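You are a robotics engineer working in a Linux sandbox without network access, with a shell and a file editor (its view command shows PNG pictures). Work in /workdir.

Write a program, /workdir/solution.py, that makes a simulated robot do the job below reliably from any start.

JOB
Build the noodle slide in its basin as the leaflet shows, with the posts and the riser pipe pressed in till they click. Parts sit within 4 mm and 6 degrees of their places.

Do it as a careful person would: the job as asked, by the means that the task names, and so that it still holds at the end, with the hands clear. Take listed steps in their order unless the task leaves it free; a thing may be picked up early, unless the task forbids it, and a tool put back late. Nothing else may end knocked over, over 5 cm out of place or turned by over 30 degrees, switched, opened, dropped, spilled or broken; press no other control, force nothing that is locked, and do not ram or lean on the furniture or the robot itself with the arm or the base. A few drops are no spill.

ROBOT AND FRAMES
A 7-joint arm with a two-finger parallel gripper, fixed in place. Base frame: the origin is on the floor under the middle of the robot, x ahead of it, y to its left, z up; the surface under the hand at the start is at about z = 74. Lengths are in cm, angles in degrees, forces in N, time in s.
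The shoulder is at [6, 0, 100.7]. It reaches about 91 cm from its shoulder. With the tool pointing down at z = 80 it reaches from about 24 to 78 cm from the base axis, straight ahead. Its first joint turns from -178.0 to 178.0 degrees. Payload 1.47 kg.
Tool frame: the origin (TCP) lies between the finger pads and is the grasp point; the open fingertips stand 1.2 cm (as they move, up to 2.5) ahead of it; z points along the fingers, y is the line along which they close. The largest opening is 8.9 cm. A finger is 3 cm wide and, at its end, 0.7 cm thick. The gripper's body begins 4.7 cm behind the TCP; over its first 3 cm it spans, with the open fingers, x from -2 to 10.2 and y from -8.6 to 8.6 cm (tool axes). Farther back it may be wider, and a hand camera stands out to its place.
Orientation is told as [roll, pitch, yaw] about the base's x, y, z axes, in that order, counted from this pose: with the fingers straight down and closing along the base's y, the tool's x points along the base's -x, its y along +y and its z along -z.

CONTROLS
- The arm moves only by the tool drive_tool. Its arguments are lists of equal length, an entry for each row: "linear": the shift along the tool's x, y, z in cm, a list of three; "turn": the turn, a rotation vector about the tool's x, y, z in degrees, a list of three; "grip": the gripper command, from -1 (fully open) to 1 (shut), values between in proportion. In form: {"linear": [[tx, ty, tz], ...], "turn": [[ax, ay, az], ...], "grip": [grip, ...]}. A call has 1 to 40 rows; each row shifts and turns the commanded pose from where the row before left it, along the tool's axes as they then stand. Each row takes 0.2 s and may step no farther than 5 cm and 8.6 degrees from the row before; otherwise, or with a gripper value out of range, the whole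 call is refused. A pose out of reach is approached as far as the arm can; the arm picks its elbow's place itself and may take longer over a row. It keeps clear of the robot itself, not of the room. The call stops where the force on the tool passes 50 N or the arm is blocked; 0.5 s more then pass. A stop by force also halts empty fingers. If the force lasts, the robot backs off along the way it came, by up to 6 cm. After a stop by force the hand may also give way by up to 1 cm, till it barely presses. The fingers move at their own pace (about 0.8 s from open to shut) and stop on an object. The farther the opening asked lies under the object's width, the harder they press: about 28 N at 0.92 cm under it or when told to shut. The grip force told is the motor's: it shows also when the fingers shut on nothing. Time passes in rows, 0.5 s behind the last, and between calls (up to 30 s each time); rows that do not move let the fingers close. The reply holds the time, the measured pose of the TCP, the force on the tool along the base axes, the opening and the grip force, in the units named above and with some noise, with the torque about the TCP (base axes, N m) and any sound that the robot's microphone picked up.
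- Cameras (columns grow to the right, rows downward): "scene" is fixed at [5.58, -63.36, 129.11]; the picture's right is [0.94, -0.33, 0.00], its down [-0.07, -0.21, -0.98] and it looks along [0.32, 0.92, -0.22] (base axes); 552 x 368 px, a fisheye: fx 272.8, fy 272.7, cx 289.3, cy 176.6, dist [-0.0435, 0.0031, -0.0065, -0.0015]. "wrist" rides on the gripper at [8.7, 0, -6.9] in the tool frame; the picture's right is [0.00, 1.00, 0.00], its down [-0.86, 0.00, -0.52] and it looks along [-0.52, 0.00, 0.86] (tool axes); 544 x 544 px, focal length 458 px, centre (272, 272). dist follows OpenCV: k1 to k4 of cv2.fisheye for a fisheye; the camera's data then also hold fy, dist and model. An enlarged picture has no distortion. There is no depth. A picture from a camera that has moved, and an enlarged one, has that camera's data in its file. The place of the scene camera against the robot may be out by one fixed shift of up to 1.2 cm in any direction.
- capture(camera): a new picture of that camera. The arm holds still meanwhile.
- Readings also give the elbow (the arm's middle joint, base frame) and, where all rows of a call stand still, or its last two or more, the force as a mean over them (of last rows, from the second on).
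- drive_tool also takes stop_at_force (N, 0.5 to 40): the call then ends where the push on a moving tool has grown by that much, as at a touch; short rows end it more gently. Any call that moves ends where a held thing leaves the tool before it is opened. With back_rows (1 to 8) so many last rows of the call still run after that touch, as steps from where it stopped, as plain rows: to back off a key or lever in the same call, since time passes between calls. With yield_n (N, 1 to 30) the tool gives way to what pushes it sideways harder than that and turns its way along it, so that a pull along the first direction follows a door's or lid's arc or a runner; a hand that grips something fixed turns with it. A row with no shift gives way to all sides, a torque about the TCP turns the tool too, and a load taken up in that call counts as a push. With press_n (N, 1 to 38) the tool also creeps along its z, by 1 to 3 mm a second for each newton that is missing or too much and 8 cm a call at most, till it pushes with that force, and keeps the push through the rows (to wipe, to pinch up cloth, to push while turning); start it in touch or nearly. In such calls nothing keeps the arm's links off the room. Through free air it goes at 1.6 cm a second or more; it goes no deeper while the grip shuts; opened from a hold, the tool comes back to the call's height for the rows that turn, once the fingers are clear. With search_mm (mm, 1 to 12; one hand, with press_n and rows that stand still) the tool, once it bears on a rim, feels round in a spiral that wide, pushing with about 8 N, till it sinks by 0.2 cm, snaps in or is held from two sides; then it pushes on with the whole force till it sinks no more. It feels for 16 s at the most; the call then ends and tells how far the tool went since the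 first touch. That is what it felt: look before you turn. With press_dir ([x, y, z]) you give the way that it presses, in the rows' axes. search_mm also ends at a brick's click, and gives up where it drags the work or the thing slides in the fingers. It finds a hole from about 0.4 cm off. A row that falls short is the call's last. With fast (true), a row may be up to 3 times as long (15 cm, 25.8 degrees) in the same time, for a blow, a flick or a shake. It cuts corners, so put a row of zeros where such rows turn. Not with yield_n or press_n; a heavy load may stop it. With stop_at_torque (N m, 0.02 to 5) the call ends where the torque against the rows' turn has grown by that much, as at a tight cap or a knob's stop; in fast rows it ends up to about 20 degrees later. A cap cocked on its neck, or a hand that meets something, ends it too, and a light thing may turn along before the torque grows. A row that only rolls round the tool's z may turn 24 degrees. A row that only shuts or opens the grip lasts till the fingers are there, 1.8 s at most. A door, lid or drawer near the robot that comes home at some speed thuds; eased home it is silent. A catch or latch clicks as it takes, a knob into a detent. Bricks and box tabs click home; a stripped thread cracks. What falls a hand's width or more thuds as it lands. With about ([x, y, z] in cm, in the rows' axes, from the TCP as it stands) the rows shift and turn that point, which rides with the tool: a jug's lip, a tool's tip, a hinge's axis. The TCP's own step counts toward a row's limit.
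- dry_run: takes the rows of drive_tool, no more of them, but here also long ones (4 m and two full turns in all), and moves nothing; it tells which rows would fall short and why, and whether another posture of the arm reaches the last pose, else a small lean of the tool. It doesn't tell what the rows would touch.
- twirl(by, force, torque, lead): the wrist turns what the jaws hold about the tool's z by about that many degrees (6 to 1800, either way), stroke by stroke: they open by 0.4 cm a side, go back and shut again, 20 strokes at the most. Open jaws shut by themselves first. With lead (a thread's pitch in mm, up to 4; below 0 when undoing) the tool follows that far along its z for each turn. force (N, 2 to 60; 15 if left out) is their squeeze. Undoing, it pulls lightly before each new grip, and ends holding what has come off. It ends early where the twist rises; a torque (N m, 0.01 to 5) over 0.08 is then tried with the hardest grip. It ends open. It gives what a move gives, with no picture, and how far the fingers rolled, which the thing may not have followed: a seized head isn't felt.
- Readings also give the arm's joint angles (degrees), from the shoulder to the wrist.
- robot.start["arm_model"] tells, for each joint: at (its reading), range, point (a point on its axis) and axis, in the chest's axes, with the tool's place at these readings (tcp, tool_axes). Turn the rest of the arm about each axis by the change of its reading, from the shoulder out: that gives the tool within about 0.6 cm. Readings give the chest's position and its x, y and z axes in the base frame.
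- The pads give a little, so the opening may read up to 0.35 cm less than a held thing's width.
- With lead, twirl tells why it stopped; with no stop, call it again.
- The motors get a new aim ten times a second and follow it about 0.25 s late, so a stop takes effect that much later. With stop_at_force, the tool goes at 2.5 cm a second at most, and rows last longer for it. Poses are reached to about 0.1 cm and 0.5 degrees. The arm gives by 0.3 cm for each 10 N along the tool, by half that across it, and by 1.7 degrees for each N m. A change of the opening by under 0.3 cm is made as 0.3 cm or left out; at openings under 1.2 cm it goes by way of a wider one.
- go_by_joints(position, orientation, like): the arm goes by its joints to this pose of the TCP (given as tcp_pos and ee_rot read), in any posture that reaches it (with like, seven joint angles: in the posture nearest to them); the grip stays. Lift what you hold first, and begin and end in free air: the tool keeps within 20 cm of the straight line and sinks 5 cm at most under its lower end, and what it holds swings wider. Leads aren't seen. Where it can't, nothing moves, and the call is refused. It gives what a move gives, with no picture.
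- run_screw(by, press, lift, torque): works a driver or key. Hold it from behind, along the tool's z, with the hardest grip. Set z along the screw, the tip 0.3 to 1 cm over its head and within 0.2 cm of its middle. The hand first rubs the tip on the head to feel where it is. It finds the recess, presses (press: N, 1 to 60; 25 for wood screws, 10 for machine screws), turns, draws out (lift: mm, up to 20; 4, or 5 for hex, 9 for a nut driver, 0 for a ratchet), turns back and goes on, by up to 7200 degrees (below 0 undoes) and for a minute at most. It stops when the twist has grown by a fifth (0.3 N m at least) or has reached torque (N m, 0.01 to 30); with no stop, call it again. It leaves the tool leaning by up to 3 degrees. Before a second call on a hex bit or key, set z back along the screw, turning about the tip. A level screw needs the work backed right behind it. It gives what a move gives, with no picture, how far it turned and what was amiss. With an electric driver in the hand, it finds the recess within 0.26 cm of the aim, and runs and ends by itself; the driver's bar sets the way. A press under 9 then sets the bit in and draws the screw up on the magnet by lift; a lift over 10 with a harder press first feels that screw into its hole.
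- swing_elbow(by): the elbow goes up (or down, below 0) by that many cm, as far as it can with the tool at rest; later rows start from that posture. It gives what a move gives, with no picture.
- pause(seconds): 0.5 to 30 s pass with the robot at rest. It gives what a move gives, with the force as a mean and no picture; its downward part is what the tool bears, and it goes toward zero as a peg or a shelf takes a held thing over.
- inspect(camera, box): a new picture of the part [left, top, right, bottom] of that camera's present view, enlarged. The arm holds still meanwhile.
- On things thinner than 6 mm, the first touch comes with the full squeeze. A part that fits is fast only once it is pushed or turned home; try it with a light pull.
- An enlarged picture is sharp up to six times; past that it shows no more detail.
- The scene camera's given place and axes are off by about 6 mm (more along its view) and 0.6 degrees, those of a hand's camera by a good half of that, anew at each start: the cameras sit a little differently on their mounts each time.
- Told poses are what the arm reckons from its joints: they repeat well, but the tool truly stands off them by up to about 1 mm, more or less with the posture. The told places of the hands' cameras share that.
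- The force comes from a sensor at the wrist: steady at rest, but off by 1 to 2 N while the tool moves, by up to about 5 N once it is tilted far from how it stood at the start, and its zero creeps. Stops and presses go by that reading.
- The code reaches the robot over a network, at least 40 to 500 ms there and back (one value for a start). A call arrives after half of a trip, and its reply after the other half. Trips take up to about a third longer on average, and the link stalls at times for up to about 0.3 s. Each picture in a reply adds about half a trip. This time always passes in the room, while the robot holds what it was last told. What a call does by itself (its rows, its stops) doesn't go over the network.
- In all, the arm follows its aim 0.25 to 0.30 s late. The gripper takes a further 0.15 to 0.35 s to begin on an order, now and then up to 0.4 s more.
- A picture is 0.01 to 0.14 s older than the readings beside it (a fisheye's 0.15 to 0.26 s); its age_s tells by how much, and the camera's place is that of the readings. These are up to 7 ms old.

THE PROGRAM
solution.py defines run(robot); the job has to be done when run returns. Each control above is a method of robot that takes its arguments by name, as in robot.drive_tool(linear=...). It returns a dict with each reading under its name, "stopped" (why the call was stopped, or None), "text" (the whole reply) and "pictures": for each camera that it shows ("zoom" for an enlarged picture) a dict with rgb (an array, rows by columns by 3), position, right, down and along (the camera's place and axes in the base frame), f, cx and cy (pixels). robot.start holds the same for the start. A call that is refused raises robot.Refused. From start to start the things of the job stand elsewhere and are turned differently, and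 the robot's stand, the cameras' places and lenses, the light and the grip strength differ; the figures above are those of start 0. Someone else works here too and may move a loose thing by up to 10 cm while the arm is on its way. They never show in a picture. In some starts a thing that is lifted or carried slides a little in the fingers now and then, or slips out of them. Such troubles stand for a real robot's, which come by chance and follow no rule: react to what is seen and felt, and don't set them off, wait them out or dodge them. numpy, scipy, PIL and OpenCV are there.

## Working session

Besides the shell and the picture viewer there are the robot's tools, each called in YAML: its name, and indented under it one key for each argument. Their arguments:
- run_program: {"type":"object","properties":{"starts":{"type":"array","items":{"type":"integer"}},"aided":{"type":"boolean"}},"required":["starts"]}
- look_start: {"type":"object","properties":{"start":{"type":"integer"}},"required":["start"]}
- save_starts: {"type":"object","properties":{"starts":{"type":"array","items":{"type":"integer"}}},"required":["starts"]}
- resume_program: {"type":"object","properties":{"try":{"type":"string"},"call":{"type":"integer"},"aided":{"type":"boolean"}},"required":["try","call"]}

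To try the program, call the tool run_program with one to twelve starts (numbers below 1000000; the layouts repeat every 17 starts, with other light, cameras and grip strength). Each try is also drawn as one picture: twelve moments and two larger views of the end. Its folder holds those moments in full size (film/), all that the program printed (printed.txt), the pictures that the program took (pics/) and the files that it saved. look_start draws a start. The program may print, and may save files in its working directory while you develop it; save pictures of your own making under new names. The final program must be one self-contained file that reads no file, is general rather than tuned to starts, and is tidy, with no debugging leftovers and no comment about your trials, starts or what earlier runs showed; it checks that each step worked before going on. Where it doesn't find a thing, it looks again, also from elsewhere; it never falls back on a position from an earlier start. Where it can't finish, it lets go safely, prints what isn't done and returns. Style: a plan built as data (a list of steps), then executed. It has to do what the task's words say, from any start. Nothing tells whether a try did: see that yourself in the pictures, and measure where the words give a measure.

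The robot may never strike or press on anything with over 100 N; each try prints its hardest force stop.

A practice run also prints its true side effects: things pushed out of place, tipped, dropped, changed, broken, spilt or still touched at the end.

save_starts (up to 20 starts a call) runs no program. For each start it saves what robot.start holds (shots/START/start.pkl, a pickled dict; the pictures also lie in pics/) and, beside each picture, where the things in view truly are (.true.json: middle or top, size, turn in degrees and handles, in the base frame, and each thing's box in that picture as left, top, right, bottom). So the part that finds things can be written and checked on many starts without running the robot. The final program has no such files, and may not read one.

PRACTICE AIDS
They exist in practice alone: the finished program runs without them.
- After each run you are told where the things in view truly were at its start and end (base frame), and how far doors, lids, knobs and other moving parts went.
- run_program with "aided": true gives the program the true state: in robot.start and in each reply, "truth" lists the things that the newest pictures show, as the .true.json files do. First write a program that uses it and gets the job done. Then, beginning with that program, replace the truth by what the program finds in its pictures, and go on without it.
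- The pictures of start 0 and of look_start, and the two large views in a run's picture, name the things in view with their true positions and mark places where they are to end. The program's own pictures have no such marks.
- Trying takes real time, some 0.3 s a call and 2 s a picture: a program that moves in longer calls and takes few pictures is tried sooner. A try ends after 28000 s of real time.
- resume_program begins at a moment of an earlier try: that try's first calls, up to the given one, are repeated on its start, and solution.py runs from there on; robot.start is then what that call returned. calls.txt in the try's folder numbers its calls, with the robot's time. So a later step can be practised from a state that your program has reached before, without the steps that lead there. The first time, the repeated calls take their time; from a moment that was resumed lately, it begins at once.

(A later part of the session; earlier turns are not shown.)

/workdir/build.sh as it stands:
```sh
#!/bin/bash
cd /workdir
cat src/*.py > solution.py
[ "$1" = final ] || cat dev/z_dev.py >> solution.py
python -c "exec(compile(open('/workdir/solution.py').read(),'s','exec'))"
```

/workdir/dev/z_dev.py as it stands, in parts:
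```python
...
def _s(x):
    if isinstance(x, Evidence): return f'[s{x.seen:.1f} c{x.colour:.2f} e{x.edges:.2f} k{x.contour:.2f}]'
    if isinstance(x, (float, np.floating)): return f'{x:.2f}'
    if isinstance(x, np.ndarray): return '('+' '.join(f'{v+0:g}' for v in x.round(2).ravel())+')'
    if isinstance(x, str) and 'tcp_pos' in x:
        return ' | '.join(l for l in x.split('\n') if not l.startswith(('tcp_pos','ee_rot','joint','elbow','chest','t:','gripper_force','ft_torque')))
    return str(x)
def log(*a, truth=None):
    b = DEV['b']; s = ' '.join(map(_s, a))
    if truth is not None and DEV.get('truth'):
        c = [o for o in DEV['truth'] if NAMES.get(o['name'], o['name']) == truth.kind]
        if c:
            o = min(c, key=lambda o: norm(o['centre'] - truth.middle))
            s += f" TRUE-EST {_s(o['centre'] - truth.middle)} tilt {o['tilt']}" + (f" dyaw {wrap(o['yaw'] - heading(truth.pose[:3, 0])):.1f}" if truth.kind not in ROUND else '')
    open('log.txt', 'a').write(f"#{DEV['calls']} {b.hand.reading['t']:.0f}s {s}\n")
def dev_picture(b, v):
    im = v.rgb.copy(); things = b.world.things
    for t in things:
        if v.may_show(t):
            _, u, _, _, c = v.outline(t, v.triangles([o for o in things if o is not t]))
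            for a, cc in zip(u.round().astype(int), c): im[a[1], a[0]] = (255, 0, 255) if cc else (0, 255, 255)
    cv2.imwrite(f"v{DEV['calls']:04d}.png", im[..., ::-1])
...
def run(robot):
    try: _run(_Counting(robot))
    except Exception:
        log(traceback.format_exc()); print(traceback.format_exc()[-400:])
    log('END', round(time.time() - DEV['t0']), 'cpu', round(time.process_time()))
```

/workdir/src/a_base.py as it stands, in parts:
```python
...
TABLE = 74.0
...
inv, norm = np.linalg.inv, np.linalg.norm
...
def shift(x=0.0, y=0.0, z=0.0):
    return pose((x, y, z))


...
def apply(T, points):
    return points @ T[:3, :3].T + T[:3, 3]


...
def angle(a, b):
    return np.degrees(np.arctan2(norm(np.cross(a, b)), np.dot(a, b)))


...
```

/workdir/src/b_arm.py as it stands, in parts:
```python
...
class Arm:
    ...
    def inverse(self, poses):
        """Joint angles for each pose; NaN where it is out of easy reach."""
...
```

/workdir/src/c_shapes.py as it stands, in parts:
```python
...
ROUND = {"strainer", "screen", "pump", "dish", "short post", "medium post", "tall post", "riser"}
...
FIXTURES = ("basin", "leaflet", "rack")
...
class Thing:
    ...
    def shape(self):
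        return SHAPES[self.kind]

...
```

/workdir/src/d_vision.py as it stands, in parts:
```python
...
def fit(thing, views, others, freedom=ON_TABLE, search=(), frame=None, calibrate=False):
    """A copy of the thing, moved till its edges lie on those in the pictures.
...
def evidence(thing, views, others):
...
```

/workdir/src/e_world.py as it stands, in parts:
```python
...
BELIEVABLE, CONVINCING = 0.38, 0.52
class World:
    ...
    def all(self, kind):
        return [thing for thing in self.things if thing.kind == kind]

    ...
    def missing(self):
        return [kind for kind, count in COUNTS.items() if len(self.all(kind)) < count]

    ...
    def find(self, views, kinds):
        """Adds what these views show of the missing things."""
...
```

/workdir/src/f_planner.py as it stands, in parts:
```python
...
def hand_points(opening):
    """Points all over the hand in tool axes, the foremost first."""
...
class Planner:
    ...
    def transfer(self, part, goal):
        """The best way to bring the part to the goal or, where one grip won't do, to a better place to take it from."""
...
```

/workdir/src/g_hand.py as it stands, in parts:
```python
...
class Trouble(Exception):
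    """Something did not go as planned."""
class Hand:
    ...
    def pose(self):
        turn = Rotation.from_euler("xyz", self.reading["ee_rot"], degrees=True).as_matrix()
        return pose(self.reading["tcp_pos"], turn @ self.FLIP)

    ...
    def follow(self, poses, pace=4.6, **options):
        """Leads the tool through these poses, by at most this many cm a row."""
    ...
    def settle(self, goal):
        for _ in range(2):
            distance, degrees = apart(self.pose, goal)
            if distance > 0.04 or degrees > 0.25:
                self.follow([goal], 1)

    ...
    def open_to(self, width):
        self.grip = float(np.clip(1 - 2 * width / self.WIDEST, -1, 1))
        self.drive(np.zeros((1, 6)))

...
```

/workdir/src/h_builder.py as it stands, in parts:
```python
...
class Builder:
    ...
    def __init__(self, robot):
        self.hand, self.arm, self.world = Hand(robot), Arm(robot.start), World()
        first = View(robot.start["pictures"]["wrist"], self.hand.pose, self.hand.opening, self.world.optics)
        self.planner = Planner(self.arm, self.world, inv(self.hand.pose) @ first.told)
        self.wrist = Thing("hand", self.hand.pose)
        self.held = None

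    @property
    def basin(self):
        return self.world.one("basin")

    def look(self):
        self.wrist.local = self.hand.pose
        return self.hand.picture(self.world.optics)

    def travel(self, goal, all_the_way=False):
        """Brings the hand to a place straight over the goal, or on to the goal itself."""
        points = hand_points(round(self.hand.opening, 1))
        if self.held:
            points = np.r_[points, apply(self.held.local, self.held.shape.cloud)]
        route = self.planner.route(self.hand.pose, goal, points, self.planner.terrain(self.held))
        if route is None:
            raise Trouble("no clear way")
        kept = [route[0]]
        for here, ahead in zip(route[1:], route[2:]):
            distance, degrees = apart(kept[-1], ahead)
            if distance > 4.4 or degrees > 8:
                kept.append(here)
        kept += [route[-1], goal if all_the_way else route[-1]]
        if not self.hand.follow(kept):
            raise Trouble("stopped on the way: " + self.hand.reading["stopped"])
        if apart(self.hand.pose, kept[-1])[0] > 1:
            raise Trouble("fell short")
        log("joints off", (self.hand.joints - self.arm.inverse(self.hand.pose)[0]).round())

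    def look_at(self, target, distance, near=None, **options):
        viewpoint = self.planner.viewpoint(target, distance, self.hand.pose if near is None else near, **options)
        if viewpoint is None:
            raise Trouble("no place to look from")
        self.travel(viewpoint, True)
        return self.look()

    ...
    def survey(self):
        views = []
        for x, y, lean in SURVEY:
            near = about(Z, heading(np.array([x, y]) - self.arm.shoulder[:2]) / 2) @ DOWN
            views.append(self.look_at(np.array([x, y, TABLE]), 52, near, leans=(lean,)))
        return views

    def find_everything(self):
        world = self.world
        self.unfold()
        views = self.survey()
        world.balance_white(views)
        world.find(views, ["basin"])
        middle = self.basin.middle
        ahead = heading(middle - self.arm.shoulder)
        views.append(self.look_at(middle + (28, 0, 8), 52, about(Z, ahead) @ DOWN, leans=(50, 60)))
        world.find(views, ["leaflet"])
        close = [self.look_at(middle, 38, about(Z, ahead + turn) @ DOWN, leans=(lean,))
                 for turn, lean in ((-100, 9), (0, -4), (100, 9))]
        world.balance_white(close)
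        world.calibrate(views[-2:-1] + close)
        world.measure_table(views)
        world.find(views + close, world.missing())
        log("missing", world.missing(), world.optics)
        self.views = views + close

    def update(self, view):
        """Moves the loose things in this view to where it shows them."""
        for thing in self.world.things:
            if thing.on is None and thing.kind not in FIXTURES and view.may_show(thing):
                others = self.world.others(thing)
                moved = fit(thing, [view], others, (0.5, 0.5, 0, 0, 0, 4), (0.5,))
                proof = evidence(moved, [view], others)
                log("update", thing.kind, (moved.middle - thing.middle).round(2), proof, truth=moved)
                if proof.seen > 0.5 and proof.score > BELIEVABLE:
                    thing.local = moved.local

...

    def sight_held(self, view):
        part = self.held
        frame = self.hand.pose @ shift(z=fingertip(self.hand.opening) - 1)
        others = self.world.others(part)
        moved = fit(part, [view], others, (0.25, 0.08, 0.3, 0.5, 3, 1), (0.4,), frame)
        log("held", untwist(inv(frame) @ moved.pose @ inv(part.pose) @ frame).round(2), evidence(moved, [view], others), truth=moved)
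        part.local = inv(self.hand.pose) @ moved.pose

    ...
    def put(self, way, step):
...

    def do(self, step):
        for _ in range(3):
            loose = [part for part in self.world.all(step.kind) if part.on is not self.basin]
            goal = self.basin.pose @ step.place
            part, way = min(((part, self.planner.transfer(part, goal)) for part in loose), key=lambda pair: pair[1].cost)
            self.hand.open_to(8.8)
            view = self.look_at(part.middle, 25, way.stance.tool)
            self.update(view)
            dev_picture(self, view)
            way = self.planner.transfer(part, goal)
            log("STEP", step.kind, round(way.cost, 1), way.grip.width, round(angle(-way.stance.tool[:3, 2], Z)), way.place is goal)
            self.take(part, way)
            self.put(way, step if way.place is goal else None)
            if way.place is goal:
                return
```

run_program:
  starts: [0,1]
  aided: true

```text
start 0: the program ran to its end; ended at 263 s after 123 calls; force stops 0; side effects: none; picture: runs/011_start0/film.png
truly, at the start (base frame, cm): noodle basin middle [47.8, -0.1, 76.1], turned -171.0 degrees; long chute middle [34.0, 54.3, 76.7], turned -98.0 degrees; short chute middle [69.4, 38.0, 76.5], turned 26.0 degrees; long chute middle [60.2, 52.2, 76.7], turned 1.0 degrees; relish dish middle [33.9, 36.3, 75.6], turned 174.0 degrees; relish dish middle [59.3, 24.9, 75.6], turned 68.0 degrees; relish dish middle [41.6, 32.2, 75.6], turned 61.0 degrees; pump screen middle [34.5, -40.8, 75.8], turned 75.0 degrees; water pump middle [47.1, -32.5, 77.6], turned 145.0 degrees; pump spout middle [39.9, 21.0, 75.8], turned -73.0 degrees; noodle strainer middle [42.8, -22.4, 76.2], turned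 -85.0 degrees; short post middle [33.9, -24.9, 75.0], turned -165.0 degrees; short post middle [33.3, -32.5, 75.0], turned -41.0 degrees; medium post middle [60.7, -35.5, 80.0], turned -77.0 degrees; medium post middle [63.1, -22.2, 80.0], turned -77.0 degrees; tall post middle [64.2, -27.1, 82.3], turned -77.0 degrees
truly, at the end (base frame, cm): noodle basin middle [47.8, -0.1, 76.1], turned -171.0 degrees; long chute middle [34.0, 54.3, 76.7], turned -98.0 degrees; short chute middle [69.4, 38.0, 76.5], turned 26.0 degrees; long chute middle [60.2, 52.2, 76.7], turned 1.0 degrees; relish dish middle [33.9, 36.3, 75.6], turned 174.0 degrees; relish dish middle [51.7, 0.4, 79.2], turned 73.0 degrees; relish dish middle [44.6, 26.1, 75.6], turned 56.0 degrees; pump screen middle [62.2, -5.0, 76.6], turned 131.0 degrees; water pump middle [62.2, -5.0, 78.4], turned 142.0 degrees; pump spout middle [39.9, 21.0, 75.8], turned -73.0 degrees; noodle strainer middle [58.0, 7.7, 77.0], turned -49.0 degrees; short post middle [33.9, -24.9, 75.0], turned -165.0 degrees; short post middle [33.3, -32.5, 75.0], turned -41.0 degrees; medium post middle [60.7, -35.5, 80.0], turned -77.0 degrees; medium post middle [63.1, -22.2, 80.0], turned -77.0 degrees; tall post middle [64.2, -27.1, 82.3], turned -77.0 degrees
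):
  File "solution.py", line 1448, in run
    try: _run(_Counting(robot))
         ~~~~^^^^^^^^^^^^^^^^^^
  File "solution.py", line 1401, in run
    builder.do(step)
    ~~~~~~~~~~^^^^^^
  File "solution.py", line 1356, in do
    self.take(part, way)
    ~~~~~~~~~^^^^^^^^^^^
  File "solution.py", line 1284, in take
    raise Trouble("missed the " + part.kind)
<run_path>.Trouble: missed the dish

start 1: the program ran to its end; ended at 316 s after 138 calls; force stops 0; side effects: somen dish2 is still touched; picture: runs/011_start1/film.png
truly, at the start (base frame, cm): noodle basin middle [41.7, 5.0, 76.1], turned -90.0 degrees; long chute middle [65.2, 28.8, 76.7], turned 1.0 degrees; short chute middle [30.4, 49.8, 76.5], turned 150.0 degrees; long chute middle [46.6, 38.0, 76.7], turned -172.0 degrees; relish dish middle [29.7, 31.7, 75.6], turned 68.0 degrees; relish dish middle [48.6, 29.8, 75.6], turned 166.0 degrees; relish dish middle [23.0, 6.0, 75.6], turned -141.0 degrees; pump screen middle [28.1, -38.4, 75.8], turned -121.0 degrees; water pump middle [25.0, -27.1, 77.6], turned -9.0 degrees; pump spout middle [57.7, 55.4, 75.8], turned -51.0 degrees; noodle strainer middle [38.6, -25.8, 76.2], turned -90.0 degrees; short post middle [31.2, -17.1, 75.0], turned 54.0 degrees; short post middle [26.6, -10.0, 75.0], turned -38.0 degrees; medium post middle [54.9, -35.8, 80.0], turned -65.0 degrees; medium post middle [54.3, -22.3, 80.0], turned -65.0 degrees; tall post middle [56.4, -26.8, 82.3], turned -65.0 degrees
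truly, at the end (base frame, cm): noodle basin middle [41.7, 5.0, 76.1], turned -90.0 degrees; long chute middle [65.2, 28.8, 76.7], turned 1.0 degrees; short chute middle [30.4, 49.8, 76.5], turned 150.0 degrees; long chute middle [46.6, 38.0, 76.7], turned -172.0 degrees; relish dish middle [41.7, 9.0, 79.2], turned 0.0 degrees; relish dish middle [41.7, 3.9, 79.2], turned -147.0 degrees; relish dish middle [22.4, 0.3, 75.6], turned -143.0 degrees; pump screen middle [48.8, 18.5, 76.6], turned 38.0 degrees; water pump middle [48.8, 18.6, 78.4], turned 72.0 degrees; pump spout middle [57.7, 55.4, 75.8], turned -51.0 degrees; noodle strainer middle [35.5, 16.3, 77.0], turned 44.0 degrees; short post middle [31.2, -17.1, 75.0], turned 54.0 degrees; short post middle [26.6, -10.0, 75.0], turned -38.0 degrees; medium post middle [54.9, -35.8, 80.0], turned -65.0 degrees; medium post middle [54.3, -22.3, 80.0], turned -65.0 degrees; tall post middle [56.4, -26.8, 82.3], turned -65.0 degrees
e 1448, in run
    try: _run(_Counting(robot))
         ~~~~^^^^^^^^^^^^^^^^^^
  File "solution.py", line 1401, in run
    builder.do(step)
    ~~~~~~~~~~^^^^^^
  File "solution.py", line 1356, in do
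    self.take(part, way)
    ~~~~~~~~~^^^^^^^^^^^
  File "solution.py", line 1279, in take
    raise Trouble("touched something on the way down")
<run_path>.Trouble: touched something on the way down
```

```bash
cd /workdir; grep -v 'joints off' runs/011_start0/log.txt | cut -c1-330 | head -70; grep 'joints off' runs/011_start0/log.txt | awk 'NR%3==0'
```

```text
#26 51s missing [] Optics(mount=array([-0.17592291, -0.28716982, -0.07908391,  0.04428258, -0.14086544,
       -0.08991168]), white=(np.float64(-0.04110167568555223), np.float64(-0.08108337740774729)))
#29 77s update strainer (0.03 0.14 0) [s1.0 c0.98 e0.81 k0.94] TRUE-EST (-0.05 -0.09 0) tilt 0
#29 77s update pump (-0.03 0.09 0) [s1.0 c0.98 e0.87 k1.00] TRUE-EST (-0.07 -0.05 -0.05) tilt 0
#29 77s update screen (-0.03 0.08 0) [s1.0 c0.91 e0.85 k0.75] TRUE-EST (-0.11 -0.01 0) tilt 0
#29 77s update short post (0.03 0.09 0) [s1.0 c0.94 e0.83 k1.00] TRUE-EST (-0.13 -0.03 0) tilt 90
#29 77s update short post (0.03 0.07 0) [s1.0 c0.90 e0.86 k1.00] TRUE-EST (-0.15 -0.03 0) tilt 90
#29 77s STEP strainer 2.20 0.60 0 True
#35 92s gripped strainer 0.60 0.64 ft_force: [0.0, 0.6, 2.1] | mean force: [-0.08, 0.44, 1.05] | gripper_width: 0.64
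#38 97s basin (-0.05 0 0 0 0 -0.04) [s0.4 c0.97 e0.71 k0.97] TRUE-EST (-0.06 0.07 0.02) tilt 0 dyaw 0.2
#38 97s held (0.07 0 0.29 -0.54 -2.31 0.16) [s0.7 c0.99 e0.73 k0.84] TRUE-EST (-0.02 0.04 0.23) tilt 3
#40 101s basin (0.01 0.01 0 0 0 0.11) [s0.2 c0.98 e0.67 k0.98] TRUE-EST (-0.05 0.08 0.02) tilt 0 dyaw 0.1
#40 101s held (-0.03 -0.01 -0.03 -0.28 -0.17 0.17) [s0.7 c0.99 e0.73 k0.87] TRUE-EST (-0.03 -0.02 0.3) tilt 2
#44 108s lowered (-0.01 -0.02 -0.15) ft_force: [-0.2, 0.2, 0.3] | gripper_width: 0.59 | stopped in row 16: the force on the tool changed by as much as was asked; the commanded pose now lies on the row's line, as far along as the tool got
#45 110s released ft_force: [0.0, 0.2, -0.4] | mean force: [0.02, 0.23, -0.26] | gripper_width: 3.0
#48 113s placed (0.02 0.05 -0.05 0.2 -0.25 0.6) [s0.9 c0.99 e0.85 k1.00] TRUE-EST (0.04 0.03 0.1) tilt 0
#51 123s update pump (-0.03 -0.13 0) [s0.3 c1.00 e0.92 k1.00] TRUE-EST (-0.04 0.08 -0.05) tilt 0
#51 123s update screen (0.02 -0.14 0) [s1.0 c0.92 e0.79 k0.66] TRUE-EST (-0.13 0.13 0) tilt 0
#51 123s update short post (0 -0.19 0) [s1.0 c0.93 e0.84 k1.00] TRUE-EST (-0.13 0.16 0) tilt 90
#51 123s update short post (-0.04 -0.18 0) [s0.4 c0.96 e0.71 k1.00] TRUE-EST (-0.11 0.15 0) tilt 90
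#51 123s STEP screen 3.90 0.85 0 True
#57 137s gripped screen 0.85 0.81 ft_force: [-0.1, -0.1, -0.1] | mean force: [-0.1, -0.13, -0.3] | gripper_width: 0.81
#60 144s basin (0.04 -0.03 0 0 0 -0.05) [s0.3 c0.99 e0.78 k0.99] TRUE-EST (-0.01 0.05 0.02) tilt 0 dyaw 0.2
#60 144s held (-0.01 0.04 0.06 0.05 0.02 0.02) [s0.7 c0.99 e0.70 k0.23] TRUE-EST (-0.1 0.03 0.07) tilt 0
#62 148s basin (-0.06 0.02 0 0 0 -0.08) [s0.2 c0.95 e0.71 k0.57] TRUE-EST (-0.07 0.07 0.02) tilt 0 dyaw 0.3
#62 148s held (0.03 -0.01 0.01 -0.08 0.02 -0.01) [s0.7 c1.00 e0.69 k0.00] TRUE-EST (-0.14 -0.01 0.06) tilt 0
#66 155s lowered (0.08 -0.05 0.04) ft_force: [-0.2, 0.0, 0.1] | gripper_width: 0.81 | stopped in row 17: the force on the tool changed by as much as was asked; the commanded pose now lies on the row's line, as far along as the tool got
#67 156s released ft_force: [-0.1, 0.0, -0.5] | mean force: [-0.06, 0.01, -0.45] | gripper_width: 4.2
#70 160s placed (-0.04 0.05 0.05 -0.16 -0.15 0.3) [s1.0 c1.00 e0.77 k0.02] TRUE-EST (-0.08 0.03 0.1) tilt 0
#73 167s update pump (0.04 -0.15 0) [s1.0 c0.99 e0.88 k0.82] TRUE-EST (-0.12 0.1 -0.05) tilt 0
#73 167s update short post (0.06 0 0) [s0.8 c0.93 e0.91 k1.00] TRUE-EST (-0.18 0.16 0) tilt 90
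#73 167s update short post (0.03 -0.18 0) [s1.0 c0.93 e0.84 k1.00] TRUE-EST (-0.17 0.14 0) tilt 90
#73 167s STEP pump 1.90 2.50 0 True
#79 179s gripped pump 2.50 2.49 ft_force: [0.3, 0.0, 7.5] | mean force: [0.16, -0.17, 5.19] | gripper_width: 2.49
#82 184s basin (0.07 0.01 0 0 0 0.05) [s0.4 c0.96 e0.78 k1.00] TRUE-EST (-0.01 0.09 0.02) tilt 0 dyaw 0.2
#82 184s held (0.11 0.07 0.09 -0.22 -0.02 -0.07) [s0.8 c0.99 e0.80 k0.85] TRUE-EST (-0.06 -0.01 0.07) tilt 0
#84 187s basin (0 -0.01 0 0 0 -0.02) [s0.3 c0.98 e0.79 k1.00] TRUE-EST (-0.01 0.08 0.02) tilt 0 dyaw 0.2
#84 187s held (0.03 0 0.01 0.04 0.02 0.29) [s0.8 c0.99 e0.82 k0.81] TRUE-EST (-0.03 0.02 0.05) tilt 0
#88 199s lowered (0.04 -0.04 -0.02) ft_force: [-0.1, -0.2, 0.2] | gripper_width: 2.49 | stopped in row 37: the force on the tool changed by as much as was asked; the commanded pose now lies on the row's line, as far along as the tool got
#89 200s released ft_force: [-0.1, -0.3, -0.3] | mean force: [-0.05, -0.27, -0.32] | gripper_width: 5.91
#92 203s placed (-0.04 0.06 0.05 -0.03 -0.14 -0.78) [s1.0 c1.00 e0.89 k1.00] TRUE-EST (-0.02 0.04 0.05) tilt 0
#95 213s update long chute (0 0 0) [s0.0 c0.00 e0.00 k0.00] TRUE-EST (-0.06 -0.03 -0.04) tilt 0 dyaw -0.3
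#95 213s update short chute (0.06 -0.05 0) [s0.5 c0.99 e0.71 k0.97] TRUE-EST (-0.04 0.06 -0.05) tilt 0 dyaw 0.0
#95 213s update spout (0.12 0.04 0) [s1.0 c0.91 e0.78 k0.99] TRUE-EST (-0.2 -0.03 0) tilt 0 dyaw 0.2
#95 213s update dish (0.06 0.04 0) [s1.0 c0.92 e0.74 k0.81] TRUE-EST (-0.1 0.04 0) tilt 0
#95 213s update dish (0.17 0.02 0) [s0.2 c0.92 e0.78 k0.98] TRUE-EST (-0.24 -0.03 0) tilt 0
#95 213s update dish (0 0 0) [s0.0 c0.00 e0.00 k0.00] TRUE-EST (-0.11 0.01 0) tilt 0
#95 213s STEP dish 2.30 4.50 0 True
#101 225s gripped dish 4.50 4.40 ft_force: [0.1, -0.4, -0.2] | mean force: [0.09, -0.35, -0.12] | gripper_width: 4.4
#104 229s basin (-0.04 -0.03 0 0 0 0.01) [s0.4 c0.96 e0.78 k0.92] TRUE-EST (-0.05 0.04 0.02) tilt 0 dyaw 0.2
#104 229s held (-0.07 0.03 0.1 0.13 0 0.31) [s1.0 c0.80 e0.74 k0.13] TRUE-EST (-0.11 -0.05 0.05) tilt 0
#106 233s basin (0.02 0 0 0 0 0.01) [s0.2 c0.96 e0.83 k1.00] TRUE-EST (-0.03 0.05 0.02) tilt 0 dyaw 0.2
#106 233s held (-0.04 -0.02 0.02 -0.07 -0.17 0.25) [s1.0 c0.77 e0.72 k0.13] TRUE-EST (0 0 0.08) tilt 0
#110 239s lowered (0.03 -0.04 0.01) ft_force: [-0.1, -0.4, -0.2] | gripper_width: 4.4 | stopped in row 14: the force on the tool changed by as much as was asked; the commanded pose now lies on the row's line, as far along as the tool got
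#111 240s released ft_force: [0.0, -0.5, -0.4] | mean force: [-0.06, -0.42, -0.36] | gripper_width: 6.89
#114 244s placed (0 0.06 0 -0.18 -0.33 -0.68) [s1.0 c0.77 e0.84 k0.06] TRUE-EST (-0.08 -0.06 0.1) tilt 0
#117 251s update long chute (0.09 -0.1 0) [s0.0 c0.00 e0.00 k0.00] TRUE-EST (-0.18 0.02 -0.04) tilt 0 dyaw 0.0
#117 251s update long chute (0 0 0) [s0.0 c0.00 e0.00 k0.00] TRUE-EST (-0.06 -0.03 -0.04) tilt 0 dyaw -0.3
#117 251s update spout (-0.02 0 0) [s1.0 c0.92 e0.74 k0.88] TRUE-EST (-0.18 -0.03 0) tilt 0 dyaw 0.0
#117 251s update dish (0.08 -0.02 0) [s1.0 c0.94 e0.76 k0.82] TRUE-EST (-0.16 0.01 0) tilt 0
#117 251s update dish (0.11 -0.05 0) [s1.0 c0.94 e0.71 k0.94] TRUE-EST (-0.22 0.06 0) tilt 0
#117 251s STEP dish 2.30 4.50 0 True
#123 263s gripped dish 4.50 0.00 ft_force: [0.1, -0.3, -0.6] | mean force: [0.09, -0.34, -0.63] | gripper_width: 0.0
#123 263s Traceback (most recent call last):
  File "solution.py", line 1448, in run
    try: _run(_Counting(robot))
         ~~~~^^^^^^^^^^^^^^^^^^
  File "solution.py", line 1401, in run
    builder.do(step)
    ~~~~~~~~~~^^^^^^
#7 15s joints off (11 0 -9 0 -5 0 3)
#13 23s joints off (-10 1 18 0 -11 1 4)
#19 36s joints off (13 0 -11 0 -9 0 6)
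#25 51s joints off (-7 0 7 0 2 0 -1)
#37 97s joints off (-5 0 6 0 -2 0 1)
#53 129s joints off (21 1 -22 0 7 0 -5)
#72 167s joints off (16 0 -16 0 2 0 -1)
#91 203s joints off (0 0 0 0 0 0 0)
#103 229s joints off (-4 0 4 0 0 0 0)
#119 255s joints off (-17 1 18 0 -5 0 3)
```

```bash
cd /workdir && grep -v 'joints off' runs/011_start1/log.txt | cut -c1-230 | tail -42 | grep -v '^ '; tail -8 runs/011_start1/calls.txt; ls runs/011_start1/v*
```

```text
#91 225s update dish (-0.02 0.06 0) [s1.0 c0.82 e0.68 k0.77] TRUE-EST (-0.08 -0.09 0) tilt 0
#91 225s update dish (0.08 0.23 0) [s0.6 c0.92 e0.75 k1.00] TRUE-EST (-0.2 -0.19 0) tilt 0
#91 225s update short post (0 0 0) [s0.0 c0.00 e0.00 k0.00] TRUE-EST (0.02 0.15 0) tilt 90
#91 225s STEP dish 2.30 4.50 0 True
#97 238s gripped dish 4.50 4.41 ft_force: [-0.2, -0.2, 0.1] | mean force: [-0.16, -0.1, 0.06] | gripper_width: 4.41
#100 245s basin (0.04 -0.03 0 0 0 0.02) [s0.3 c1.00 e0.83 k0.92] TRUE-EST (-0.07 0.03 0.02) tilt 0 dyaw -0.2
#100 245s held (-0.05 0.04 0.1 -0.01 -0.06 0.24) [s1.0 c0.82 e0.69 k0.53] TRUE-EST (-0.08 0.08 0.13) tilt 0
#102 248s basin (0.01 0 0 0 0 0.02) [s0.2 c1.00 e0.77 k1.00] TRUE-EST (-0.07 0.05 0.02) tilt 0 dyaw -0.2
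#102 248s held (0 0.02 -0.01 0.01 -0.08 0.25) [s1.0 c0.80 e0.68 k0.27] TRUE-EST (0.01 0.1 0.06) tilt 0
#106 256s lowered (0.01 -0.06 0.01) ft_force: [0.4, 0.0, 0.1] | gripper_width: 4.41 | stopped in row 14: the force on the tool changed by as much as was asked; the commanded pose now lies on the row's line, as far along as the too
#107 257s released ft_force: [0.2, 0.1, -0.3] | mean force: [0.19, 0.06, -0.19] | gripper_width: 6.9
#110 261s placed (0.04 0.04 0.06 0.17 -0.34 0.03) [s1.0 c0.83 e0.83 k0.10] TRUE-EST (-0.06 0.05 0.1) tilt 0
#113 268s update long chute (0.12 -0.02 0) [s0.9 c0.99 e0.92 k1.00] TRUE-EST (-0.28 -0.04 -0.04) tilt 0 dyaw -0.4
#113 268s update long chute (0.04 0.01 0) [s0.5 c0.99 e0.88 k1.00] TRUE-EST (-0.08 -0.06 -0.04) tilt 0 dyaw -0.0
#113 268s update dish (0.03 -0.01 0) [s1.0 c0.90 e0.81 k0.90] TRUE-EST (-0.14 -0.01 0) tilt 0
#113 268s STEP dish 2.90 4.50 0 True
#119 281s gripped dish 4.50 4.41 ft_force: [-0.4, -0.2, 2.3] | mean force: [-0.14, -0.35, 1.2] | gripper_width: 4.41
#122 286s basin (-0.04 0 0 0 0 -0.15) [s0.3 c0.97 e0.77 k1.00] TRUE-EST (-0.07 0 0.02) tilt 0 dyaw -0.0
#122 286s held (0.04 0.01 0.01 0.3 0.14 0.33) [s1.0 c0.76 e0.72 k0.14] TRUE-EST (-0.13 -0.04 0.12) tilt 1
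#124 289s basin (0 0 0 0 0 0.05) [s0.2 c0.98 e0.76 k0.00] TRUE-EST (-0.07 0 0.02) tilt 0 dyaw -0.1
#124 289s held (-0.15 0 0.17 0.04 -1.55 0.17) [s1.0 c0.77 e0.64 k0.07] TRUE-EST (0 0.12 0.16) tilt 0
#128 296s lowered (-0.01 -0.01 -0.06) ft_force: [0.0, 0.0, 0.4] | gripper_width: 4.41 | stopped in row 14: the force on the tool changed by as much as was asked; the commanded pose now lies on the row's line, as far along as the t
#129 298s released ft_force: [-0.1, -0.1, -0.1] | mean force: [0.04, -0.12, 0.04] | gripper_width: 6.9
#132 301s placed (-0.05 -0.06 -0.01 -0.33 -0.08 -0.11) [s1.0 c0.82 e0.85 k0.11] TRUE-EST (-0.07 0.1 0.1) tilt 0
#135 307s update dish (-0.07 -0.22 0) [s1.0 c0.94 e0.78 k0.48] TRUE-EST (-0.13 0.03 0) tilt 0
#135 307s update short post (0.14 0.16 0) [s0.4 c0.95 e0.77 k1.00] TRUE-EST (-0.11 -0.01 0) tilt 90
#135 307s STEP dish 3.20 4.50 15 True
#138 316s Traceback (most recent call last):
<run_path>.Trouble: touched something on the way down

#138 316s END 370 cpu 51
131 301.4 s drive_tool
132 301.6 s capture
133 304.3 s drive_tool
134 307.4 s drive_tool
135 307.7 s capture
136 310.0 s drive_tool
137 311.9 s drive_tool
138 315.7 s drive_tool
runs/011_start1/v0029.png
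runs/011_start1/v0036.png
runs/011_start1/v0038.png
runs/011_start1/v0046.png
runs/011_start1/v0049.png
runs/011_start1/v0058.png
runs/011_start1/v0060.png
runs/011_start1/v0068.png
runs/011_start1/v0071.png
runs/011_start1/v0078.png
runs/011_start1/v0080.png
runs/011_start1/v0088.png
runs/011_start1/v0091.png
runs/011_start1/v0100.png
runs/011_start1/v0102.png
runs/011_start1/v0110.png
runs/011_start1/v0113.png
runs/011_start1/v0122.png
runs/011_start1/v0124.png
runs/011_start1/v0132.png
runs/011_start1/v0135.png
```

```bash
cd /workdir && python - <<'EOF'
s=open('src/h_builder.py').read()
a=s.index('    def update(self, view):'); b=s.index('    def sight_held(')
s=s[:a]+'''    def update(self, view, things):
        """Moves these things to where the view shows them, and forgets those that are gone."""
        for thing in filter(view.may_show, things):
            others = self.world.others(thing)
            moved = fit(thing, [view], others, (0.5, 0.5, 0, 0, 0, 4), (0.5,))
            proof = evidence(moved, [view], others)
            proof.seen and log("update", thing.kind, (moved.middle - thing.middle), proof, truth=moved)
            if proof.seen > 0.4 and proof.score > BELIEVABLE:
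                thing.local = moved.pose if thing.on is None else inv(thing.on.pose) @ moved.pose
            elif proof.seen > 0.5 and proof.score < 0.25:
                self.world.things.remove(thing)
                self.lost.append(thing.middle)

    def search(self):
        """Looks for the missing things, first near where they were last seen."""
        self.hand.open_to(8.8)
        while self.lost and self.world.missing():
            spot = self.lost.pop()
            views = [self.look_at(spot * [1, 1, 0] + TABLE * Z, 42, leans=(lean,)) for lean in (30, 10)]
            self.world.find(views, self.world.missing())
            dev_picture(self, views[0])
        if self.world.missing():
            self.world.find(self.survey(), self.world.missing())
        log("searched", self.world.missing())

    def take(self, part, way):
        hand, grip = self.hand, way.stance.tool
        in_hand = inv(grip) @ part.pose
        hand.open_to(way.stance.opening)
        self.travel(grip)
        tips = apply(grip, hand_points(way.stance.opening)[:100])[:, 2].min()
        rise = apply(part.pose, part.shape.cloud)[:, 2].max() + 1.5 - tips
        if not hand.follow([shift(z=rise) @ grip], 1, stop_at_force=5):
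            raise Trouble("touched something on the way down")
        view, was = self.look(), part.middle
        self.update(view, [part])
        dev_picture(self, view)
        if part not in self.world.things or norm(part.middle - was) > 0.6:
            raise Trouble(f"the {part.kind} has been moved")
        grip = part.pose @ inv(in_hand) if part.kind not in ROUND or part.tilt > 10 else pose(part.middle - was) @ grip
        if not hand.follow([shift(z=rise) @ grip, grip], 0.4, stop_at_force=4):
            raise Trouble("touched something on the way down")
        hand.settle(grip)
        hand.open_to(0)
        log("gripped", part.kind, way.grip.width, hand.opening, hand.reading["text"])
        if abs(hand.opening - way.grip.width) > 0.5:
            raise Trouble("missed the " + part.kind)
        part.local, part.on = inv(hand.pose) @ grip @ inv(way.grip.tool), self.wrist
        self.held = part
        hand.follow([shift(z=3.5) @ hand.pose], 0.8)

'''+s[b:]
a=s.index('    def do(self, step):')
s=s[:a]+'''    def do(self, step):
        for _ in range(6):
            try:
                if self.world.missing():
                    self.search()
                loose = [part for part in self.world.all(step.kind) if part.on is not self.basin]
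                goal = self.basin.pose @ step.place
                part, way = min(((part, self.planner.transfer(part, goal)) for part in loose), key=lambda pair: pair[1].cost)
                self.hand.open_to(8.8)
                view = self.look_at(part.middle, 25, way.stance.tool)
                self.update(view, [thing for thing in self.world.things if thing.on is not self.basin and thing.kind not in FIXTURES])
                dev_picture(self, view)
                if self.world.missing():
                    continue
                way = self.planner.transfer(part, goal)
                log("STEP", step.kind, round(way.cost, 1), way.grip.width, round(angle(-way.stance.tool[:3, 2], Z)), way.place is goal)
                self.take(part, way)
                self.put(way, step if way.place is goal else None)
                if way.place is goal:
                    return
            except Trouble as trouble:
                log("TROUBLE", trouble, self.hand.reading["text"])
                if self.held:
                    raise
                self.hand.open_to(way.stance.opening)
                self.hand.follow([shift(z=6) @ self.hand.pose], 1)
        raise Trouble("gave up")
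'''
s=s.replace("        self.held = None\n\n    @property","        self.held, self.lost = None, []\n\n    @property")
s=s.replace('''        log("joints off", (self.hand.joints - self.arm.inverse(self.hand.pose)[0]).round())
''','''        off = self.hand.joints - self.arm.inverse(self.hand.pose)[0]
        abs(off).max() > 35 and log("joints off", off.round(), self.hand.joints)
''')
s=s.replace('log("missing", world.missing(), world.optics)','log("missing", world.missing(), world.optics.mount)')
open('src/h_builder.py','w').write(s)
s=open('dev/z_dev.py').read()
s=s.replace("'ft_torque')))","'ft_torque'))).replace('the force on the tool changed by as much as was asked; the commanded pose now lies on the row\\'s line, as far along as the tool got','touch').replace('gripper_width','w').replace('ft_force','F')")
s=s.replace("print(traceback.format_exc()[-400:])","print(traceback.format_exc()[-120:])")
open('dev/z_dev.py','w').write(s)
EOF
./build.sh
```

```text
(no output)
```

run_program:
  starts: [0,1,2]
  aided: true

```text
start 0: the program ran to its end; ended at 481 s after 232 calls; force stops 0; side effects: none; picture: runs/012_start0/film.png
truly, at the start (base frame, cm): noodle basin middle [47.8, -0.1, 76.1], turned -171.0 degrees; long chute middle [34.0, 54.3, 76.7], turned -98.0 degrees; short chute middle [69.4, 38.0, 76.5], turned 26.0 degrees; long chute middle [60.2, 52.2, 76.7], turned 1.0 degrees; relish dish middle [33.9, 36.3, 75.6], turned 174.0 degrees; relish dish middle [59.3, 24.9, 75.6], turned 68.0 degrees; relish dish middle [41.6, 32.2, 75.6], turned 61.0 degrees; pump screen middle [34.5, -40.8, 75.8], turned 75.0 degrees; water pump middle [47.1, -32.5, 77.6], turned 145.0 degrees; pump spout middle [39.9, 21.0, 75.8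], turned -73.0 degrees; noodle strainer middle [42.8, -22.4, 76.2], turned -85.0 degrees; short post middle [33.9, -24.9, 75.0], turned -165.0 degrees; short post middle [33.3, -32.5, 75.0], turned -41.0 degrees; medium post middle [60.7, -35.5, 80.0], turned -77.0 degrees; medium post middle [63.1, -22.2, 80.0], turned -77.0 degrees; tall post middle [64.2, -27.1, 82.3], turned -77.0 degrees
truly, at the end (base frame, cm): noodle basin middle [47.6, -0.3, 76.1], turned -171.0 degrees; long chute middle [34.0, 54.3, 76.7], turned -98.0 degrees; short chute middle [69.4, 38.0, 76.5], turned 26.0 degrees; long chute middle [60.2, 52.2, 76.7], turned 1.0 degrees; relish dish middle [41.3, -1.2, 79.2], turned 111.0 degrees; relish dish middle [51.6, 0.4, 79.2], turned 50.0 degrees; relish dish middle [46.4, -0.4, 79.2], turned 71.0 degrees; pump screen middle [62.1, -5.0, 76.6], turned 132.0 degrees; water pump middle [62.1, -5.0, 78.4], turned 165.0 degrees; pump spout middle [39.9, 21.0, 75.8], turned -73.0 degrees; noodle strainer middle [57.7, 7.6, 77.0], turned -58.0 degrees; short post middle [49.6, -36.2, 75.2], turned 44.0 degrees; short post middle [48.6, 7.0, 77.7], turned 105.0 degrees; medium post middle [60.7, -35.5, 80.0], turned -77.0 degrees; medium post middle [63.1, -22.2, 80.0], turned -77.0 degrees; tall post middle [64.2, -27.1, 82.3], turned -77.0 degrees
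rouble: stopped on the way: stopped in row 14: the held thing left the tool; the commanded pose is now the measured one

start 1: the program ran to its end; ended at 1139 s after 526 calls; force stops 0; side effects: none; picture: runs/012_start1/film.png
truly, at the start (base frame, cm): noodle basin middle [41.7, 5.0, 76.1], turned -90.0 degrees; long chute middle [65.2, 28.8, 76.7], turned 1.0 degrees; short chute middle [30.4, 49.8, 76.5], turned 150.0 degrees; long chute middle [46.6, 38.0, 76.7], turned -172.0 degrees; relish dish middle [29.7, 31.7, 75.6], turned 68.0 degrees; relish dish middle [48.6, 29.8, 75.6], turned 166.0 degrees; relish dish middle [23.0, 6.0, 75.6], turned -141.0 degrees; pump screen middle [28.1, -38.4, 75.8], turned -121.0 degrees; water pump middle [25.0, -27.1, 77.6], turned -9.0 degrees; pump spout middle [57.7, 55.4, 75.8], turned -51.0 degrees; noodle strainer middle [38.6, -25.8, 76.2], turned -90.0 degrees; short post middle [31.2, -17.1, 75.0], turned 54.0 degrees; short post middle [26.6, -10.0, 75.0], turned -38.0 degrees; medium post middle [54.9, -35.8, 80.0], turned -65.0 degrees; medium post middle [54.3, -22.3, 80.0], turned -65.0 degrees; tall post middle [56.4, -26.8, 82.3], turned -65.0 degrees
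truly, at the end (base frame, cm): noodle basin middle [41.7, 5.0, 76.1], turned -90.0 degrees; long chute middle [48.8, 3.5, 92.7], turned -91.0 degrees; short chute middle [43.8, -6.7, 86.7], turned 180.0 degrees; long chute middle [34.7, 1.8, 81.8], turned 90.0 degrees; relish dish middle [41.8, 9.1, 79.2], turned -9.0 degrees; relish dish middle [41.7, 3.8, 79.2], turned -85.0 degrees; relish dish middle [41.7, -1.5, 79.2], turned 134.0 degrees; pump screen middle [48.6, 18.5, 76.6], turned -84.0 degrees; water pump middle [48.6, 18.5, 78.4], turned 70.0 degrees; pump spout middle [48.6, 16.7, 97.2], turned -88.0 degrees; noodle strainer middle [35.6, 16.3, 77.0], turned 34.0 degrees; short post middle [34.7, 7.2, 77.5], turned -158.0 degrees; short post middle [34.7, -3.8, 77.5], turned 159.0 degrees; medium post middle [40.4, -6.8, 80.1], turned -101.0 degrees; medium post middle [47.2, -6.8, 80.1], turned 161.0 degrees; tall post middle [48.7, -0.2, 82.4], turned 23.0 degrees

start 2: the program ran to its end; ended at 201 s after 87 calls; force stops 0; side effects: none; picture: runs/012_start2/film.png
truly, at the start (base frame, cm): noodle basin middle [47.1, 16.8, 76.1], turned -88.0 degrees; long chute middle [44.2, 39.1, 76.7], turned -180.0 degrees; short chute middle [67.9, 55.4, 76.5], turned -178.0 degrees; long chute middle [53.6, 47.0, 76.7], turned -178.0 degrees; relish dish middle [45.9, 54.5, 75.6], turned -57.0 degrees; relish dish middle [56.2, 65.5, 75.6], turned -2.0 degrees; relish dish middle [29.5, 30.0, 75.6], turned -98.0 degrees; pump screen middle [32.0, -13.7, 75.8], turned 32.0 degrees; water pump middle [36.9, -35.3, 77.6], turned -66.0 degrees; pump spout middle [38.3, 68.5, 75.8], turned -39.0 degrees; noodle strainer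 middle [43.9, -9.5, 76.2], turned -80.0 degrees; short post middle [43.4, -18.7, 75.0], turned 82.0 degrees; short post middle [70.9, -9.7, 75.0], turned 165.0 degrees; medium post middle [53.6, -18.2, 80.0], turned -90.0 degrees; medium post middle [58.8, -5.7, 80.0], turned -90.0 degrees; tall post middle [58.8, -10.7, 82.3], turned -90.0 degrees
truly, at the end (base frame, cm): noodle basin middle [47.1, 16.8, 76.1], turned -88.0 degrees; long chute middle [44.2, 39.1, 76.7], turned -180.0 degrees; short chute middle [67.9, 55.4, 76.5], turned -178.0 degrees; long chute middle [53.6, 47.0, 76.7], turned -178.0 degrees; relish dish middle [45.9, 54.5, 75.6], turned -57.0 degrees; relish dish middle [56.2, 65.5, 75.6], turned -2.0 degrees; relish dish middle [29.5, 30.0, 75.6], turned -98.0 degrees; pump screen middle [53.6, 30.5, 76.6], turned 167.0 degrees; water pump middle [39.5, -30.6, 76.4], turned -26.0 degrees; pump spout middle [38.3, 68.5, 75.8], turned -39.0 degrees; noodle strainer middle [40.6, 27.8, 77.0], turned 100.0 degrees; short post middle [43.4, -18.7, 75.0], turned 82.0 degrees; short post middle [70.9, -9.7, 75.0], turned 165.0 degrees; medium post middle [53.6, -18.2, 80.0], turned -90.0 degrees; medium post middle [58.8, -5.7, 80.0], turned -90.0 degrees; tall post middle [58.8, -10.7, 82.3], turned -90.0 degrees
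Trouble: stopped on the way: stopped in row 1: the held thing left the tool; the commanded pose is now the measured one
```

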